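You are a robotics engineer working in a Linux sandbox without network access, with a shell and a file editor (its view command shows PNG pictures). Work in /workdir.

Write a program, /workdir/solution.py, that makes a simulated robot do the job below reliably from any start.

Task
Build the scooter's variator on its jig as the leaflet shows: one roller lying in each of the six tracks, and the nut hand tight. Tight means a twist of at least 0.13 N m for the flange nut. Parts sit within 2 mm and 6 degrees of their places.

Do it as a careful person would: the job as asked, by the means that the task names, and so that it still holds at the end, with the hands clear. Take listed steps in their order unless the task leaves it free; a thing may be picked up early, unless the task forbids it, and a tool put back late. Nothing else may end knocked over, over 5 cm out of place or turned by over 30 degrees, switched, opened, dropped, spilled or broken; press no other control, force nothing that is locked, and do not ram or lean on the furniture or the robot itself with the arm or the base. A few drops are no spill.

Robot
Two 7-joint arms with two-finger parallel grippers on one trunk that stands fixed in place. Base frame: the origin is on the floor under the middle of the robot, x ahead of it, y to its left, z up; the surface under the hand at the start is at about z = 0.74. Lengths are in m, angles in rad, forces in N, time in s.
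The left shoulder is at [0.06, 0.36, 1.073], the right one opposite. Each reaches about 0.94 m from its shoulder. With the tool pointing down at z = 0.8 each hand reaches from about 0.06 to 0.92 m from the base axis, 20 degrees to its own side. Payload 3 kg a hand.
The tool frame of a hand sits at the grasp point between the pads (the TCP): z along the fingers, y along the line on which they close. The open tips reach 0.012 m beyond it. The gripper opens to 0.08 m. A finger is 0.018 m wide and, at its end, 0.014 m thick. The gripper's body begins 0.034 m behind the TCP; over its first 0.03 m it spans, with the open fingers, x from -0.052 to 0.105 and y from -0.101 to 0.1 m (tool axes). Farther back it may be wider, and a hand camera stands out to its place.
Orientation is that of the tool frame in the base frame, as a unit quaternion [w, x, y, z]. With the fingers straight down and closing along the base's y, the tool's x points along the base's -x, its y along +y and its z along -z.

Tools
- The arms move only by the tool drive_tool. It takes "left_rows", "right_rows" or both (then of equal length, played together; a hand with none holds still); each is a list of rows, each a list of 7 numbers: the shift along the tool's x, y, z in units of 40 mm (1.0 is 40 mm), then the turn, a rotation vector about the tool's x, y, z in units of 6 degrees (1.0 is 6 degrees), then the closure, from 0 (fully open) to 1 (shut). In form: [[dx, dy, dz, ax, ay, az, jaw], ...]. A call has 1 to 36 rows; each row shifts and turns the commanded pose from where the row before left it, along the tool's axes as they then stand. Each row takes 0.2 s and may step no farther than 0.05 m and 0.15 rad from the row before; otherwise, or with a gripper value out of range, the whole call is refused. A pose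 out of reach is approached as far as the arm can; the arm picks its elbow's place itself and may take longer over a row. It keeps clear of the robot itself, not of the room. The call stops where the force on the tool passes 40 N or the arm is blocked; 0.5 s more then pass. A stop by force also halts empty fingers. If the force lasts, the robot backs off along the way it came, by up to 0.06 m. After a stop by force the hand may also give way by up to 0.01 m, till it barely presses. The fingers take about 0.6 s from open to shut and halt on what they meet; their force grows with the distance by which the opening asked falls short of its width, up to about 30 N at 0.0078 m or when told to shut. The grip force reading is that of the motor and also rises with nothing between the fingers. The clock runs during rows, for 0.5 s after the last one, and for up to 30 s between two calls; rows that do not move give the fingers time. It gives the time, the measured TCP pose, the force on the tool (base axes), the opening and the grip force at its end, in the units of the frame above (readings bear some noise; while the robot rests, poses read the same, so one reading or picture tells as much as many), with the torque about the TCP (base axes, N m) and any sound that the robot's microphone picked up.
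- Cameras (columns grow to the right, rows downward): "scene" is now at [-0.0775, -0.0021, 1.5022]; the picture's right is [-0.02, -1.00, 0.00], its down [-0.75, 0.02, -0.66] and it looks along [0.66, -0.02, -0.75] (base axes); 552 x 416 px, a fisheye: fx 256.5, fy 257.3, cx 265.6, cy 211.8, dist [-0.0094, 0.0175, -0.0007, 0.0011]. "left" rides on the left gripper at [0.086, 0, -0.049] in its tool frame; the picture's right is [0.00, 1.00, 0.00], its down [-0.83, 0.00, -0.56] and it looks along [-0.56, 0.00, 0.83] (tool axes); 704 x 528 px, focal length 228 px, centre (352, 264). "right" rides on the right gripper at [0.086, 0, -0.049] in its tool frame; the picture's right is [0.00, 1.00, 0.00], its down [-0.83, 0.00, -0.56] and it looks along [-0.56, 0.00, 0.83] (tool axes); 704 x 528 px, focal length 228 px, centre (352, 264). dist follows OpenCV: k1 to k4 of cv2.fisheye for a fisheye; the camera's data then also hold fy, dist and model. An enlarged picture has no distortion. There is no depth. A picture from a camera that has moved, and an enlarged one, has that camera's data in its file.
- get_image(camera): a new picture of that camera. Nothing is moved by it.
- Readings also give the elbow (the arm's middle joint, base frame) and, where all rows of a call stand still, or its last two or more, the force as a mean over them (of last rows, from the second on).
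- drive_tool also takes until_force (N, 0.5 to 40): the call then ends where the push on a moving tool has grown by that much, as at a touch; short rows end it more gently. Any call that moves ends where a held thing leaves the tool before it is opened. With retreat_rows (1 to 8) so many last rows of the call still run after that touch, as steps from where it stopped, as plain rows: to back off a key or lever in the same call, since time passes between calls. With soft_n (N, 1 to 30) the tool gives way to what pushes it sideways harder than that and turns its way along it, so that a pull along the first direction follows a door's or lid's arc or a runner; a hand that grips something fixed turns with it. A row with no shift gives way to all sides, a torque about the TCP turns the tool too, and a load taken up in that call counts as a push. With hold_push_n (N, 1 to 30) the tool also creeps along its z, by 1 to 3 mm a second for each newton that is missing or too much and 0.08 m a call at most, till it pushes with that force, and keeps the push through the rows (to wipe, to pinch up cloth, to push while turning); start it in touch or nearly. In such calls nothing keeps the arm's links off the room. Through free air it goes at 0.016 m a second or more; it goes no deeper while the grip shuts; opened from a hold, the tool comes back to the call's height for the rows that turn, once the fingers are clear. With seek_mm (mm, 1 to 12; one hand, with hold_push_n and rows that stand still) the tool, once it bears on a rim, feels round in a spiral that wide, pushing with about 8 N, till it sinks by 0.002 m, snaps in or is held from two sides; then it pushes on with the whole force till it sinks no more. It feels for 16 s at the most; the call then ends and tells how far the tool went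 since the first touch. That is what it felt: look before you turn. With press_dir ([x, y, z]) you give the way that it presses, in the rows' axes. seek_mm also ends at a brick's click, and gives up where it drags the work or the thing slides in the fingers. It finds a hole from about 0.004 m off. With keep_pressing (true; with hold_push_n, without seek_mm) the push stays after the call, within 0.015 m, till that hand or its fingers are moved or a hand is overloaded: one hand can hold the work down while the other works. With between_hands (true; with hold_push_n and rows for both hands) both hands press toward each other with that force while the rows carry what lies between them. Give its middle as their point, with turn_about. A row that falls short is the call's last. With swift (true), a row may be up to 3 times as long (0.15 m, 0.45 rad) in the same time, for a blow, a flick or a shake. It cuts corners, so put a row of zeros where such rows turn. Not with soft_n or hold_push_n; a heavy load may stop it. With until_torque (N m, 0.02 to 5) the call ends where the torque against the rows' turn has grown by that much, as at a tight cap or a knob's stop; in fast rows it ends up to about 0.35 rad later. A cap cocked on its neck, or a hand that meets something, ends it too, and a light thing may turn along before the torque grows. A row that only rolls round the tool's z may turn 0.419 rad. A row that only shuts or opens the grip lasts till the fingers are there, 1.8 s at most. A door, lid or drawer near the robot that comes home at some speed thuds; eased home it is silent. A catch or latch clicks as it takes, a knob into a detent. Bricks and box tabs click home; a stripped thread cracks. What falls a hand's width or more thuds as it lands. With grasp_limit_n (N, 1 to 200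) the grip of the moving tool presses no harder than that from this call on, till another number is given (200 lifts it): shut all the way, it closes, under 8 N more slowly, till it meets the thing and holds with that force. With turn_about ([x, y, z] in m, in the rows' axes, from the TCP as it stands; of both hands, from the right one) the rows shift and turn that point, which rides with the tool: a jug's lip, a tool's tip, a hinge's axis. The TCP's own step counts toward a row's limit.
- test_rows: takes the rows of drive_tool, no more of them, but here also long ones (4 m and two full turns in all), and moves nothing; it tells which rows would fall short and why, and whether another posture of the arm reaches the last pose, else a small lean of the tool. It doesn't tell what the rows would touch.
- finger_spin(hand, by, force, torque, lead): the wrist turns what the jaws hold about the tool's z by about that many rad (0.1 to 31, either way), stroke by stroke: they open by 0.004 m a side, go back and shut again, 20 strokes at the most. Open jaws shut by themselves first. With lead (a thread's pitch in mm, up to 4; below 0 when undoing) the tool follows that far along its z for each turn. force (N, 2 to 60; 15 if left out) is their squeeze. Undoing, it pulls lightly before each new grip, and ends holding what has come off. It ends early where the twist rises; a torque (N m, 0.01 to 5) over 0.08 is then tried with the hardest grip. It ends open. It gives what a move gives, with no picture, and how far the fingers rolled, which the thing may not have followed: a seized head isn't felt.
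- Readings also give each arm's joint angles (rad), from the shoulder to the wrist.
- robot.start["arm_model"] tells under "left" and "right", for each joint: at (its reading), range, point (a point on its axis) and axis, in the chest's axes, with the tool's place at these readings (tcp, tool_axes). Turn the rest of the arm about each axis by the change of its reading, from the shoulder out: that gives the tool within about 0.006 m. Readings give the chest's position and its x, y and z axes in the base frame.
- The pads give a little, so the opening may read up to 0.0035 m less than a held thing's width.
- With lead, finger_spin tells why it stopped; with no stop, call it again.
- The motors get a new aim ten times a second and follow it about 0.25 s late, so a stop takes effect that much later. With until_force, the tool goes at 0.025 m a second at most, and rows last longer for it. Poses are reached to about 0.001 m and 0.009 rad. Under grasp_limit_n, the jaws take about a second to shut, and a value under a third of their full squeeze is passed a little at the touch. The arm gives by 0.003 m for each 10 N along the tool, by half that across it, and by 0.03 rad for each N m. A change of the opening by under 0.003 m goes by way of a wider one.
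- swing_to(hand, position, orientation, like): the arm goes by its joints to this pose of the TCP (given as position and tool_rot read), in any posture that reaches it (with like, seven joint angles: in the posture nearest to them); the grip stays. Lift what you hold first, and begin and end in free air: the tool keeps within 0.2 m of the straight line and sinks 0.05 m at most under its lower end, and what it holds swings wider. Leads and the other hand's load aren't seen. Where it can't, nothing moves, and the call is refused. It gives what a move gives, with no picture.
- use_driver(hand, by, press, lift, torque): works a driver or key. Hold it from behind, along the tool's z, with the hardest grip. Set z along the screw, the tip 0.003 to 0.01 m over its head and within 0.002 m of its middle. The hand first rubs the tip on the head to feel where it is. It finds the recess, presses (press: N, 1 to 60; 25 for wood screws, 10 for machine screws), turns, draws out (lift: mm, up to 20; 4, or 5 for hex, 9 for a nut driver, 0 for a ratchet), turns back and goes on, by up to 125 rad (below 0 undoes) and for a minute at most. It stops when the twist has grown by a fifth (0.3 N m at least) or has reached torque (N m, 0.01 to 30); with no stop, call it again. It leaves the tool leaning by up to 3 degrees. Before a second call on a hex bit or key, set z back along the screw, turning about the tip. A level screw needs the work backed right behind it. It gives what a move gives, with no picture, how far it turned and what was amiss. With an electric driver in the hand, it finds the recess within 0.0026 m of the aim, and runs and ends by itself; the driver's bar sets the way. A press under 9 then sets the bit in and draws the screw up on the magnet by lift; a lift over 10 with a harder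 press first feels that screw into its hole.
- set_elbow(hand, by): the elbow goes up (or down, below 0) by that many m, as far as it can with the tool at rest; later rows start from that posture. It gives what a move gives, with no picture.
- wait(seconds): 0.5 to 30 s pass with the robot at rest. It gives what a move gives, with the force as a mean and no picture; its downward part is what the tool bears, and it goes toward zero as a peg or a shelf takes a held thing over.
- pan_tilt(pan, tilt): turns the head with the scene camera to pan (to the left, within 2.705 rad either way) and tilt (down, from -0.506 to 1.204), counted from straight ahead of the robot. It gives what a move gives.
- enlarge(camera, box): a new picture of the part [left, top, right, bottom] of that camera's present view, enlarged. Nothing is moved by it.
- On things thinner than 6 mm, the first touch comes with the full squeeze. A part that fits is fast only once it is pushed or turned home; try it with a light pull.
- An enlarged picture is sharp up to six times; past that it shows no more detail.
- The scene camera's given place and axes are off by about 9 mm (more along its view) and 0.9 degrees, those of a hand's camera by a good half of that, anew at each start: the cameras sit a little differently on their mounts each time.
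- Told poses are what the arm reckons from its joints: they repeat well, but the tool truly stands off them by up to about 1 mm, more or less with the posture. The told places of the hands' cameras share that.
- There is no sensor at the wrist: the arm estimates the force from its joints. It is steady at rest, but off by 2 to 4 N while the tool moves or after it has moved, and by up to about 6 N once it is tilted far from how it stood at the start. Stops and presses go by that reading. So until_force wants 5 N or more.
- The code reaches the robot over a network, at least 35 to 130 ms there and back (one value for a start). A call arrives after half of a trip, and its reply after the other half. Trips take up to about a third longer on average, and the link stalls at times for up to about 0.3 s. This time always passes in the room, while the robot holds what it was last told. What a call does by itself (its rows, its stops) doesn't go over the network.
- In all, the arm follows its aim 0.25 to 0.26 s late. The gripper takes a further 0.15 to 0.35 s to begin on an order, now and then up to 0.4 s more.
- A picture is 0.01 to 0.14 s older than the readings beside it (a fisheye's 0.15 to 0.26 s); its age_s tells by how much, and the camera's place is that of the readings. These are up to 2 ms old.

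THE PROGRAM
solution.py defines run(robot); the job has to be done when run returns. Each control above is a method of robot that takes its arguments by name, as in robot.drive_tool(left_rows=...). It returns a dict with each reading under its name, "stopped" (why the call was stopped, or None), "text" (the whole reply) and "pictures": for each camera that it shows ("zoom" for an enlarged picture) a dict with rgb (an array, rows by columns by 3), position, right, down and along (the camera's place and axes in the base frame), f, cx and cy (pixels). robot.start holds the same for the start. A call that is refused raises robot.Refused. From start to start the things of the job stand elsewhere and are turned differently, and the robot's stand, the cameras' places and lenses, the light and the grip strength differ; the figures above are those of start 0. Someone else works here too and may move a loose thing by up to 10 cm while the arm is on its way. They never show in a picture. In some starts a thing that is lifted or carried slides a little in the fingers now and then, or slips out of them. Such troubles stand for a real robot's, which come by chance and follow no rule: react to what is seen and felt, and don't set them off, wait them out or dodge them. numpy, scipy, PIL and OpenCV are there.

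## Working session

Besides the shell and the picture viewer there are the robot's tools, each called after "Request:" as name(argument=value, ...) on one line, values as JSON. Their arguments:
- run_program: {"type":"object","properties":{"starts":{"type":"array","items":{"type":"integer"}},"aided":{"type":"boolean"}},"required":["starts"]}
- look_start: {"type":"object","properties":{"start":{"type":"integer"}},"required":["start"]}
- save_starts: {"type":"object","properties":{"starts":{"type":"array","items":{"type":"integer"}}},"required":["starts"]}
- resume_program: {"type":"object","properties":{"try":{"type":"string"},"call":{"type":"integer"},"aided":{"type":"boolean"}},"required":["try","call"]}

Start 0 reads:
time: 0.0
left_position: [0.5051, 0.2484, 1.1326]
left_tool_rot: [-0.001, 0.0, 1.0, 0.0]
left_wrist_force: [0.0, 0.0, 0.0]
left_wrist_torque: [0.0, 0.0, 0.0]
left_width: 0.08
left_gripper_force: 0.1
left_joint angles: [0.124, -0.309, 0.108, 2.241, 0.035, 1.21, 0.216]
left_elbow: [0.041, 0.3529, 1.399]
right_position: [0.5384, -0.2447, 1.1268]
right_tool_rot: [0.0, 0.0, 1.0, 0.0]
right_wrist_force: [0.0, 0.0, 0.0]
right_wrist_torque: [0.0, 0.0, 0.0]
right_width: 0.08
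right_gripper_force: 0.1
right_joint angles: [0.117, -0.206, 0.112, 2.154, 0.024, 1.192, 0.216]
right_elbow: [0.0752, -0.3489, 1.3991]
chest position: [0.0, -0.0001, 1.0729]
chest axes: [[1.0, 0.0, 0.0], [0.0, 1.0, 0.0], [0.0, 0.0, 1.0]]
head pan, tilt: [-0.024, 0.852]
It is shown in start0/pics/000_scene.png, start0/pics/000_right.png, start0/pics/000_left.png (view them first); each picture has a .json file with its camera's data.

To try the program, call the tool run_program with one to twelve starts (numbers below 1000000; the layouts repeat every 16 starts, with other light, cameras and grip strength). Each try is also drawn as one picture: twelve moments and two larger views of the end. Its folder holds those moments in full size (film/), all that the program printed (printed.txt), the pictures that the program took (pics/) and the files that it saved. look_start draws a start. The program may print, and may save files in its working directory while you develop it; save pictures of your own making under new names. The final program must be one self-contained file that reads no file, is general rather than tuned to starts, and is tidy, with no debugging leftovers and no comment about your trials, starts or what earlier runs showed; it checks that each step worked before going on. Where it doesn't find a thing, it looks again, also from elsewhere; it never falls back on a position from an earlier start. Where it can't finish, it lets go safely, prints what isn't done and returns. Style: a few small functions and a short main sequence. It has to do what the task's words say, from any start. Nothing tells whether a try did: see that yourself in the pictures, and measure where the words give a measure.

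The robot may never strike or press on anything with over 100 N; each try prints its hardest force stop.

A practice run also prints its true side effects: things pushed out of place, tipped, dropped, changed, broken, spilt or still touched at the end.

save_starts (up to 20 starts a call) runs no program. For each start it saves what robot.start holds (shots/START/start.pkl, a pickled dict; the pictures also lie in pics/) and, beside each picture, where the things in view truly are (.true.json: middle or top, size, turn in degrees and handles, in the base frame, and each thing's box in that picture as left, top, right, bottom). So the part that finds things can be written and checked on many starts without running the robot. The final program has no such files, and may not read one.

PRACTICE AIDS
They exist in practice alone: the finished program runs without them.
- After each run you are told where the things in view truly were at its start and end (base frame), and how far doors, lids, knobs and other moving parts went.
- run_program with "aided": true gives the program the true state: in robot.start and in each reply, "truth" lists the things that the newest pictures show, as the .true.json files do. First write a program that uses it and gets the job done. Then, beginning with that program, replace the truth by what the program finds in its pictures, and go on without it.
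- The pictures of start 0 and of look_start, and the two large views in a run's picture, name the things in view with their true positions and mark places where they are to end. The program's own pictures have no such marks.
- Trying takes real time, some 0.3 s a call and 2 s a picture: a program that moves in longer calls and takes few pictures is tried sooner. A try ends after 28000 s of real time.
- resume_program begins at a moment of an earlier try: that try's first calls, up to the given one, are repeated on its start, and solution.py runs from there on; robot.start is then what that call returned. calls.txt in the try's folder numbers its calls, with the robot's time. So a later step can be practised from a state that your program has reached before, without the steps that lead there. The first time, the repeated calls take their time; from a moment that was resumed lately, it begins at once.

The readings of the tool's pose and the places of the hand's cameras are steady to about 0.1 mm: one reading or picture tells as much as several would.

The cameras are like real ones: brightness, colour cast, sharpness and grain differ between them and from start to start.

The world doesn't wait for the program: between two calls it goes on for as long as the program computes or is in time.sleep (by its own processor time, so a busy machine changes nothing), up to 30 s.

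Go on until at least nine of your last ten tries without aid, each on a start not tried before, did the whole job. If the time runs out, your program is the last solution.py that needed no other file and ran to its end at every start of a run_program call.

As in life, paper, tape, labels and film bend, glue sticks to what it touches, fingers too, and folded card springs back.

```bash
cd /workdir; ls -laR . | head -50; cat start0/pics/*.json; nproc; free -g; python3 -c "import cv2, scipy, numpy; print(cv2.__version__, scipy.__version__, numpy.__version__)"
```

```text
.:
total 16
drwxr-xr-x  4 agent agent 4096 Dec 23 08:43 .
drwxr-xr-x 22 root  root  4096 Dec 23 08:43 ..
drwxr-xr-x  2 agent agent 4096 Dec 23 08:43 pics
drwxr-xr-x  3 agent agent 4096 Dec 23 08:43 start0

./pics:
total 8
drwxr-xr-x 2 agent agent 4096 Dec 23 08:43 .
drwxr-xr-x 4 agent agent 4096 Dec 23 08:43 ..

./start0:
total 12
drwxr-xr-x 3 agent agent 4096 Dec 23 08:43 .
drwxr-xr-x 4 agent agent 4096 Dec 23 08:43 ..
drwxr-xr-x 2 agent agent 4096 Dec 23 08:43 pics

./start0/pics:
total 1144
drwxr-xr-x 2 agent agent   4096 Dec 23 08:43 .
drwxr-xr-x 3 agent agent   4096 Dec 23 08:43 ..
-rw-r--r-- 1 agent agent    191 Jan  1  1970 000_left.json
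-rw-r--r-- 1 agent agent 415979 Jan  1  1970 000_left.png
-rw-r--r-- 1 agent agent    196 Jan  1  1970 000_right.json
-rw-r--r-- 1 agent agent 456849 Jan  1  1970 000_right.png
-rw-r--r-- 1 agent agent    277 Jan  1  1970 000_scene.json
-rw-r--r-- 1 agent agent 272869 Jan  1  1970 000_scene.png
{"position": [0.4199, 0.2483, 1.1819], "right": [-0.0004, 1.0, 0.0005], "down": [0.8284, 0.0001, 0.56], "along": [0.56, 0.0007, -0.8284], "f": 227.5, "cx": 352.0, "cy": 264.0, "age_s": 0.046}{"position": [0.4515, -0.2439, 1.1763], "right": [-0.0006, 1.0, 0.0002], "down": [0.8275, 0.0004, 0.5615], "along": [0.5615, 0.0005, -0.8275], "f": 227.5, "cx": 352.0, "cy": 264.0, "age_s": 0.017}{"position": [-0.0775, -0.0021, 1.5022], "right": [-0.0237, -0.9997, 0.0], "down": [-0.7519, 0.0178, -0.659], "along": [0.6589, -0.0156, -0.7521], "f": 256.5, "cx": 265.6, "cy": 211.8, "fy": 257.3, "dist": [-0.0094, 0.0175, -0.0007, 0.0011], "model": "fisheye", "age_s": 0.226}2
               total        used        free      shared  buff/cache   available
Mem:               3           0           3           0           0           3
Swap:              0           0           0
4.12.0 1.16.1 2.3.5
```

View /workdir/start0/pics/000_scene.png

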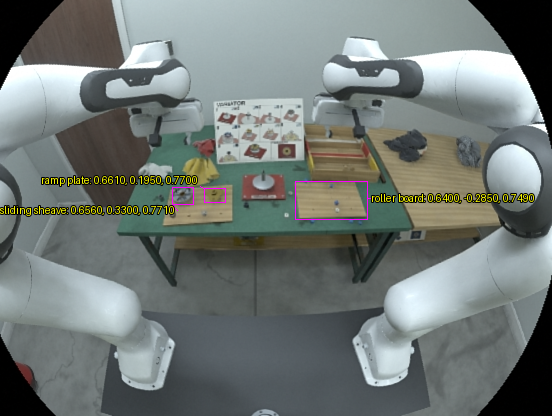

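View /workdir/start0/pics/000_right.png

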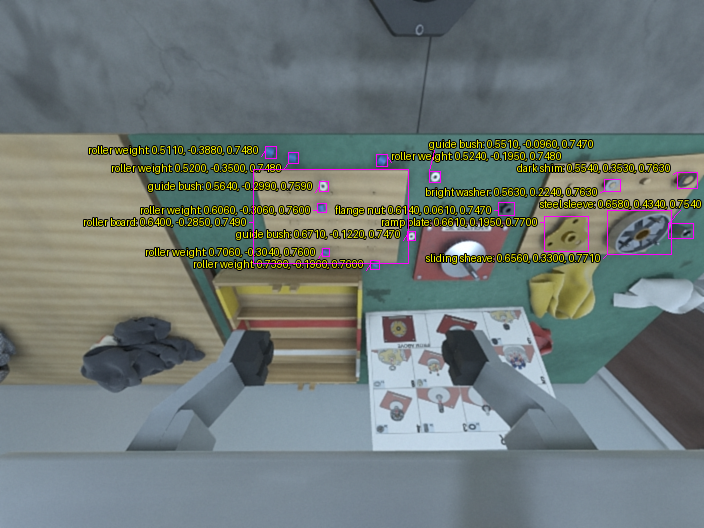

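View /workdir/start0/pics/000_left.png

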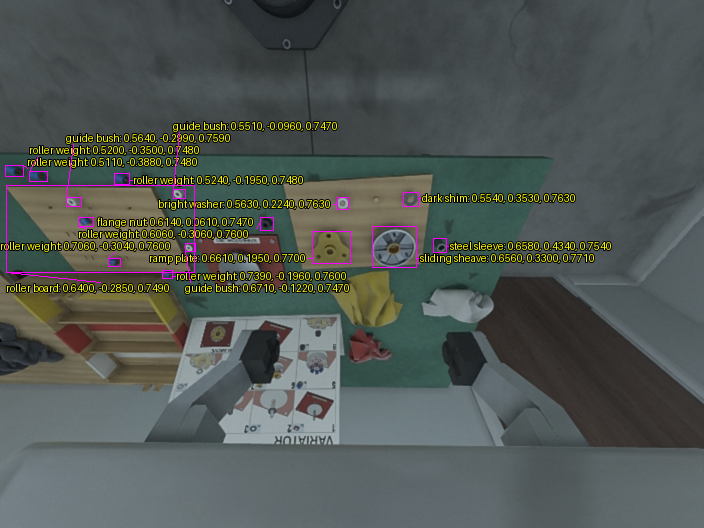

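Request:
save_starts(starts=[0,1,2,3,4,5,6,7,8,9,10,11,12,13,14,15])

```text
shots/0: start.pkl, pics/000_scene.true.json, pics/000_right.true.json, pics/000_left.true.json
shots/1: start.pkl, pics/000_scene.true.json, pics/000_right.true.json, pics/000_left.true.json
shots/2: start.pkl, pics/000_scene.true.json, pics/000_right.true.json, pics/000_left.true.json
shots/3: start.pkl, pics/000_scene.true.json, pics/000_right.true.json, pics/000_left.true.json
shots/4: start.pkl, pics/000_scene.true.json, pics/000_right.true.json, pics/000_left.true.json
shots/5: start.pkl, pics/000_scene.true.json, pics/000_right.true.json, pics/000_left.true.json
shots/6: start.pkl, pics/000_scene.true.json, pics/000_right.true.json, pics/000_left.true.json
shots/7: start.pkl, pics/000_scene.true.json, pics/000_right.true.json, pics/000_left.true.json
shots/8: start.pkl, pics/000_scene.true.json, pics/000_right.true.json, pics/000_left.true.json
shots/9: start.pkl, pics/000_scene.true.json, pics/000_right.true.json, pics/000_left.true.json
shots/10: start.pkl, pics/000_scene.true.json, pics/000_right.true.json, pics/000_left.true.json
shots/11: start.pkl, pics/000_scene.true.json, pics/000_right.true.json, pics/000_left.true.json
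shots/12: start.pkl, pics/000_scene.true.json, pics/000_right.true.json, pics/000_left.true.json
shots/13: start.pkl, pics/000_scene.true.json, pics/000_right.true.json, pics/000_left.true.json
shots/14: start.pkl, pics/000_scene.true.json, pics/000_right.true.json, pics/000_left.true.json
shots/15: start.pkl, pics/000_scene.true.json, pics/000_right.true.json, pics/000_left.true.json
```

Request:
look_start(start=1)

```text
time: 0.0
left_position: [0.5365, 0.1604, 1.0459]
left_tool_rot: [-0.001, -0.001, 1.0, 0.0]
left_wrist_force: [0.0, 0.0, 0.0]
left_wrist_torque: [0.0, 0.0, 0.0]
left_width: 0.0801
left_gripper_force: 0.0
left_joint angles: [0.316, -0.063, 0.08, 2.211, 0.005, 0.995, 0.394]
left_elbow: [0.117, 0.3351, 1.3943]
right_position: [0.4823, -0.2589, 1.0416]
right_tool_rot: [0.0, 0.0, 1.0, 0.0]
right_wrist_force: [0.0, 0.0, 0.0]
right_wrist_torque: [0.0, 0.0, 0.0]
right_width: 0.0801
right_gripper_force: 0.1
right_joint angles: [0.115, -0.309, 0.117, 2.482, 0.042, 0.965, 0.201]
right_elbow: [0.0408, -0.3531, 1.399]
chest position: [0.0001, 0.0001, 1.0729]
chest axes: [[1.0, 0.0004, 0.0], [-0.0004, 1.0, 0.0], [0.0, 0.0, 1.0]]
head pan, tilt: [-0.08, 0.709]
pictures: runs/002_start1/pics/000_scene.png, runs/002_start1/pics/000_right.png, runs/002_start1/pics/000_left.png
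```

```bash
cd /workdir; ls -R shots/0 runs; cat shots/0/pics/000_right.true.json; echo; cat shots/0/pics/000_left.true.json; echo; cat shots/0/pics/000_scene.true.json; python3 -c "
import pickle
s=pickle.load(open('shots/0/start.pkl','rb'))
for k,v in s.items():
    if k=='pictures':
        for c,p in v.items(): print(c,{a:(b if a!='rgb' else b.shape) for a,b in p.items()})
    else: print(k,repr(v))
"
```

```text
runs:
002_start1

runs/002_start1:
pics

runs/002_start1/pics:
000_left.json
000_left.png
000_right.json
000_right.png
000_scene.json
000_scene.png

shots/0:
pics
start.pkl

shots/0/pics:
000_left.json
000_left.png
000_left.true.json
000_right.json
000_right.png
000_right.true.json
000_scene.json
000_scene.png
000_scene.true.json
{"time_s": 0.0, "things": [{"name": "dark shim", "centre": [0.554, 0.353, 0.763], "size": [0.027, 0.026, 0.002], "yaw": -86.0, "tilt": 0, "foot_top_z": [0.762, 0.764], "box": [677, 172, 697, 188]}, {"name": "steel sleeve", "centre": [0.658, 0.434, 0.754], "size": [0.02, 0.02, 0.028], "yaw": 30.0, "tilt": 0, "foot_top_z": [0.74, 0.768], "box": [668, 223, 693, 238]}, {"name": "sliding sheave", "centre": [0.656, 0.33, 0.771], "size": [0.09, 0.09, 0.039], "yaw": -86.0, "tilt": 0, "foot_top_z": [0.752, 0.791], "box": [607, 210, 671, 254]}, {"name": "ramp plate", "centre": [0.661, 0.195, 0.77], "size": [0.082, 0.077, 0.013], "yaw": -86.0, "tilt": 0, "foot_top_z": [0.764, 0.777], "box": [544, 216, 588, 251]}, {"name": "bright washer", "centre": [0.563, 0.224, 0.763], "size": [0.022, 0.021, 0.002], "yaw": -86.0, "tilt": 0, "foot_top_z": [0.762, 0.764], "box": [604, 179, 620, 191]}, {"name": "roller weight", "centre": [0.511, -0.388, 0.748], "size": [0.016, 0.013, 0.016], "yaw": 154.0, "tilt": 0, "foot_top_z": [0.74, 0.756], "box": [265, 146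, 276, 158]}, {"name": "roller weight", "centre": [0.524, -0.195, 0.748], "size": [0.016, 0.013, 0.016], "yaw": -29.0, "tilt": 0, "foot_top_z": [0.74, 0.756], "box": [376, 154, 387, 166]}, {"name": "roller weight", "centre": [0.606, -0.306, 0.76], "size": [0.016, 0.013, 0.016], "yaw": 102.0, "tilt": 5, "foot_top_z": [0.751, 0.769], "box": [317, 203, 326, 212]}, {"name": "roller weight", "centre": [0.739, -0.196, 0.76], "size": [0.016, 0.013, 0.016], "yaw": 149.0, "tilt": 6, "foot_top_z": [0.751, 0.769], "box": [370, 260, 379, 269]}, {"name": "roller weight", "centre": [0.52, -0.35, 0.748], "size": [0.016, 0.013, 0.016], "yaw": 170.0, "tilt": 0, "foot_top_z": [0.74, 0.756], "box": [288, 152, 298, 163]}, {"name": "roller weight", "centre": [0.706, -0.304, 0.76], "size": [0.016, 0.013, 0.016], "yaw": 156.0, "tilt": 28, "foot_top_z": [0.749, 0.771], "box": [322, 248, 329, 256]}, {"name": "guide bush", "centre": [0.564, -0.299, 0.759], "size": [0.016, 0.016, 0.015], "yaw": 157.0, "tilt": 0, "foot_top_z": [0.752, 0.767], "box": [319, 181, 328, 191]}, {"name": "guide bush", "centre": [0.671, -0.122, 0.747], "size": [0.016, 0.016, 0.015], "yaw": -77.0, "tilt": 0, "foot_top_z": [0.74, 0.755], "box": [407, 231, 415, 240]}, {"name": "guide bush", "centre": [0.551, -0.096, 0.747], "size": [0.016, 0.016, 0.015], "yaw": 28.0, "tilt": 0, "foot_top_z": [0.74, 0.755], "box": [429, 171, 440, 182]}, {"name": "flange nut", "centre": [0.614, 0.061, 0.747], "size": [0.023, 0.023, 0.014], "yaw": -14.0, "tilt": 0, "foot_top_z": [0.74, 0.754], "box": [498, 202, 514, 215]}, {"name": "roller board", "centre": [0.64, -0.285, 0.749], "size": [0.28, 0.2, 0.019], "yaw": -90.0, "tilt": 0, "foot_top_z": [0.74, 0.759], "box": [253, 169, 408, 263]}]}
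{"time_s": 0.0, "things": [{"name": "dark shim", "centre": [0.554, 0.353, 0.763], "size": [0.027, 0.026, 0.002], "yaw": -86.0, "tilt": 0, "foot_top_z": [0.762, 0.764], "box": [403, 192, 418, 206]}, {"name": "steel sleeve", "centre": [0.658, 0.434, 0.754], "size": [0.02, 0.02, 0.028], "yaw": 30.0, "tilt": 0, "foot_top_z": [0.74, 0.768], "box": [433, 238, 446, 252]}, {"name": "sliding sheave", "centre": [0.656, 0.33, 0.771], "size": [0.09, 0.09, 0.039], "yaw": -86.0, "tilt": 0, "foot_top_z": [0.752, 0.791], "box": [372, 226, 416, 267]}, {"name": "ramp plate", "centre": [0.661, 0.195, 0.77], "size": [0.082, 0.077, 0.013], "yaw": -86.0, "tilt": 0, "foot_top_z": [0.764, 0.777], "box": [312, 231, 350, 263]}, {"name": "bright washer", "centre": [0.563, 0.224, 0.763], "size": [0.022, 0.021, 0.002], "yaw": -86.0, "tilt": 0, "foot_top_z": [0.762, 0.764], "box": [337, 197, 348, 209]}, {"name": "roller weight", "centre": [0.511, -0.388, 0.748], "size": [0.016, 0.013, 0.016], "yaw": 154.0, "tilt": 0, "foot_top_z": [0.74, 0.756], "box": [5, 165, 23, 176]}, {"name": "roller weight", "centre": [0.524, -0.195, 0.748], "size": [0.016, 0.013, 0.016], "yaw": -29.0, "tilt": 0, "foot_top_z": [0.74, 0.756], "box": [114, 173, 129, 184]}, {"name": "roller weight", "centre": [0.606, -0.306, 0.76], "size": [0.016, 0.013, 0.016], "yaw": 102.0, "tilt": 5, "foot_top_z": [0.751, 0.769], "box": [78, 217, 93, 226]}, {"name": "roller weight", "centre": [0.739, -0.196, 0.76], "size": [0.016, 0.013, 0.016], "yaw": 149.0, "tilt": 6, "foot_top_z": [0.751, 0.769], "box": [162, 270, 172, 278]}, {"name": "roller weight", "centre": [0.52, -0.35, 0.748], "size": [0.016, 0.013, 0.016], "yaw": 170.0, "tilt": 0, "foot_top_z": [0.74, 0.756], "box": [29, 171, 47, 181]}, {"name": "roller weight", "centre": [0.706, -0.304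, 0.76], "size": [0.016, 0.013, 0.016], "yaw": 156.0, "tilt": 28, "foot_top_z": [0.749, 0.771], "box": [108, 258, 120, 266]}, {"name": "guide bush", "centre": [0.564, -0.299, 0.759], "size": [0.016, 0.016, 0.015], "yaw": 157.0, "tilt": 0, "foot_top_z": [0.752, 0.767], "box": [66, 197, 81, 206]}, {"name": "guide bush", "centre": [0.671, -0.122, 0.747], "size": [0.016, 0.016, 0.015], "yaw": -77.0, "tilt": 0, "foot_top_z": [0.74, 0.755], "box": [185, 243, 195, 251]}, {"name": "guide bush", "centre": [0.551, -0.096, 0.747], "size": [0.016, 0.016, 0.015], "yaw": 28.0, "tilt": 0, "foot_top_z": [0.74, 0.755], "box": [173, 189, 185, 198]}, {"name": "flange nut", "centre": [0.614, 0.061, 0.747], "size": [0.023, 0.023, 0.014], "yaw": -14.0, "tilt": 0, "foot_top_z": [0.74, 0.754], "box": [260, 217, 273, 230]}, {"name": "roller board", "centre": [0.64, -0.285, 0.749], "size": [0.28, 0.2, 0.019], "yaw": -90.0, "tilt": 0, "foot_top_z": [0.74, 0.759], "box": [6, 185, 194, 272]}]}
{"time_s": 0.0, "things": [{"name": "dark shim", "centre": [0.554, 0.353, 0.763], "size": [0.027, 0.026, 0.002], "yaw": -86.0, "tilt": 0, "foot_top_z": [0.762, 0.764]}, {"name": "steel sleeve", "centre": [0.658, 0.434, 0.754], "size": [0.02, 0.02, 0.028], "yaw": 30.0, "tilt": 0, "foot_top_z": [0.74, 0.768]}, {"name": "sliding sheave", "centre": [0.656, 0.33, 0.771], "size": [0.09, 0.09, 0.039], "yaw": -86.0, "tilt": 0, "foot_top_z": [0.752, 0.791], "box": [172, 187, 193, 204]}, {"name": "ramp plate", "centre": [0.661, 0.195, 0.77], "size": [0.082, 0.077, 0.013], "yaw": -86.0, "tilt": 0, "foot_top_z": [0.764, 0.777], "box": [204, 188, 225, 202]}, {"name": "bright washer", "centre": [0.563, 0.224, 0.763], "size": [0.022, 0.021, 0.002], "yaw": -86.0, "tilt": 0, "foot_top_z": [0.762, 0.764]}, {"name": "roller weight",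 "centre": [0.511, -0.388, 0.748], "size": [0.016, 0.013, 0.016], "yaw": 154.0, "tilt": 0, "foot_top_z": [0.74, 0.756]}, {"name": "roller weight", "centre": [0.524, -0.195, 0.748], "size": [0.016, 0.013, 0.016], "yaw": -29.0, "tilt": 0, "foot_top_z": [0.74, 0.756]}, {"name": "roller weight", "centre": [0.606, -0.306, 0.76], "size": [0.016, 0.013, 0.016], "yaw": 102.0, "tilt": 5, "foot_top_z": [0.751, 0.769]}, {"name": "roller weight", "centre": [0.739, -0.196, 0.76], "size": [0.016, 0.013, 0.016], "yaw": 149.0, "tilt": 6, "foot_top_z": [0.751, 0.769]}, {"name": "roller weight", "centre": [0.52, -0.35, 0.748], "size": [0.016, 0.013, 0.016], "yaw": 170.0, "tilt": 0, "foot_top_z": [0.74, 0.756]}, {"name": "roller weight", "centre": [0.706, -0.304, 0.76], "size": [0.016, 0.013, 0.016], "yaw": 156.0, "tilt": 28, "foot_top_z": [0.749, 0.771]}, {"name": "guide bush", "centre": [0.564, -0.299, 0.759], "size": [0.016, 0.016, 0.015], "yaw": 157.0, "tilt": 0, "foot_top_z": [0.752, 0.767]}, {"name": "guide bush", "centre": [0.671, -0.122, 0.747], "size": [0.016, 0.016, 0.015], "yaw": -77.0, "tilt": 0, "foot_top_z": [0.74, 0.755]}, {"name": "guide bush", "centre": [0.551, -0.096, 0.747], "size": [0.016, 0.016, 0.015], "yaw": 28.0, "tilt": 0, "foot_top_z": [0.74, 0.755]}, {"name": "flange nut", "centre": [0.614, 0.061, 0.747], "size": [0.023, 0.023, 0.014], "yaw": -14.0, "tilt": 0, "foot_top_z": [0.74, 0.754]}, {"name": "roller board", "centre": [0.64, -0.285, 0.749], "size": [0.28, 0.2, 0.019], "yaw": -90.0, "tilt": 0, "foot_top_z": [0.74, 0.759], "box": [295, 181, 367, 219]}]}stopped None
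text 'time: 0.0\nleft_position: [0.5051, 0.2484, 1.1326]\nleft_tool_rot: [-0.001, 0.0, 1.0, 0.0]\nleft_wrist_force: [0.0, 0.0, 0.0]\nleft_wrist_torque: [0.0, 0.0, 0.0]\nleft_width: 0.08\nleft_gripper_force: 0.1\nleft_joint angles: [0.124, -0.309, 0.108, 2.241, 0.035, 1.21, 0.216]\nleft_elbow: [0.041, 0.3529, 1.399]\nright_position: [0.5384, -0.2447, 1.1268]\nright_tool_rot: [0.0, 0.0, 1.0, 0.0]\nright_wrist_force: [0.0, 0.0, 0.0]\nright_wrist_torque: [0.0, 0.0, 0.0]\nright_width: 0.08\nright_gripper_force: 0.1\nright_joint angles: [0.117, -0.206, 0.112, 2.154, 0.024, 1.192, 0.216]\nright_elbow: [0.0752, -0.3489, 1.3991]\nchest position: [0.0, -0.0001, 1.0729]\nchest axes: [[1.0, 0.0, 0.0], [0.0, 1.0, 0.0], [0.0, 0.0, 1.0]]\nhead pan, tilt: [-0.024, 0.852]'
time 0.0
left_position [0.5051, 0.2484, 1.1326]
left_tool_rot [-0.001, 0.0, 1.0, 0.0]
left_wrist_force [0.0, 0.0, 0.0]
left_wrist_torque [0.0, 0.0, 0.0]
left_width 0.08
left_gripper_force 0.1
left_joint angles [0.124, -0.309, 0.108, 2.241, 0.035, 1.21, 0.216]
left_elbow [0.041, 0.3529, 1.399]
right_position [0.5384, -0.2447, 1.1268]
right_tool_rot [0.0, 0.0, 1.0, 0.0]
right_wrist_force [0.0, 0.0, 0.0]
right_wrist_torque [0.0, 0.0, 0.0]
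right_width 0.08
right_gripper_force 0.1
right_joint angles [0.117, -0.206, 0.112, 2.154, 0.024, 1.192, 0.216]
right_elbow [0.0752, -0.3489, 1.3991]
chest position [0.0, -0.0001, 1.0729]
chest axes [[1.0, 0.0, 0.0], [0.0, 1.0, 0.0], [0.0, 0.0, 1.0]]
head pan, tilt [-0.024, 0.852]
scene {'position': array([-0.0775, -0.0021,  1.5022]), 'right': array([-0.0237, -0.9997,  0.    ]), 'down': array([-0.7519,  0.0178, -0.659 ]), 'along': array([ 0.6589, -0.0156, -0.7521]), 'f': 256.5, 'cx': 265.6, 'cy': 211.8, 'fy': 257.3, 'dist': array([-0.0094,  0.0175, -0.0007,  0.0011]), 'model': 'fisheye', 'age_s': 0.226, 'rgb': (416, 552, 3)}
right {'position': array([ 0.4515, -0.2439,  1.1763]), 'right': array([-6.e-04,  1.e+00,  2.e-04]), 'down': array([8.275e-01, 4.000e-04, 5.615e-01]), 'along': array([ 5.615e-01,  5.000e-04, -8.275e-01]), 'f': 227.5, 'cx': 352.0, 'cy': 264.0, 'age_s': 0.017, 'rgb': (528, 704, 3)}
left {'position': array([0.4199, 0.2483, 1.1819]), 'right': array([-4.e-04,  1.e+00,  5.e-04]), 'down': array([8.284e-01, 1.000e-04, 5.600e-01]), 'along': array([ 5.600e-01,  7.000e-04, -8.284e-01]), 'f': 227.5, 'cx': 352.0, 'cy': 264.0, 'age_s': 0.046, 'rgb': (528, 704, 3)}
arm_model {'left': {'at': [0.12479, -0.3091, 0.10908, 2.24135, 0.03543, 1.20969, 0.2159], 'range': [[-2.86234, 2.86234], [-1.72788, 1.72788], [-2.86234, 2.86234], [0.10472, 3.03687], [-2.86234, 2.86234], [-0.57596, 3.12414], [-3.64774, 2.07694]], 'point': [[0.06, 0.36, 0.0], [0.06, 0.36, 0.0], [-0.0354, 0.372, 0.301], [0.041, 0.3533, 0.326], [0.4196, 0.2672, 0.2667], [0.4196, 0.2672, 0.2667], [0.5054, 0.2484, 0.1596]], 'axis': [[0.0, 0.0, -1.0], [0.1244, 0.9922, 0.0], [0.3018, -0.0379, -0.9526], [0.2265, 0.9734, 0.0331], [-0.9131, 0.2004, 0.355], [0.2144, 0.9767, 0.0001], [0.0018, -0.0004, 1.0]], 'slides':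 [False, False, False, False, False, False, False], 'tcp': [0.5052, 0.2485, 0.0596], 'tool_axes': [[-1.0, 0.0002, 0.0018], [0.0002, 1.0, 0.0004], [-0.0018, 0.0004, -1.0]]}, 'right': {'at': [0.11676, -0.2056, 0.11135, 2.15339, 0.02496, 1.19276, 0.2166], 'range': [[-2.86234, 2.86234], [-1.72788, 1.72788], [-2.86234, 2.86234], [0.10472, 3.03687], [-2.86234, 2.86234], [-0.57596, 3.12414], [-3.64774, 2.07694]], 'point': [[0.06, -0.36, 0.0], [0.06, -0.36, 0.0], [-0.004, -0.3675, 0.3093], [0.0746, -0.3491, 0.3261], [0.4524, -0.2638, 0.2609], [0.4524, -0.2638, 0.2609], [0.5383, -0.2448, 0.1539]], 'axis': [[0.0, 0.0, 1.0], [-0.1165, 0.9932, 0.0], [-0.2027, -0.0238, 0.979], [-0.2238, 0.9744, -0.0227], [0.9076, 0.1999, -0.3693], [-0.2149, 0.9766, 0.0005], [-0.0003, 0.0004, -1.0]], 'slides': [False, False, False, False, False, False, False], 'tcp': [0.5383, -0.2448, 0.0539], 'tool_axes': [[-1.0, 0.0, 0.0003], [0.0, 1.0, 0.0004], [-0.0003, 0.0004, -1.0]]}}
```

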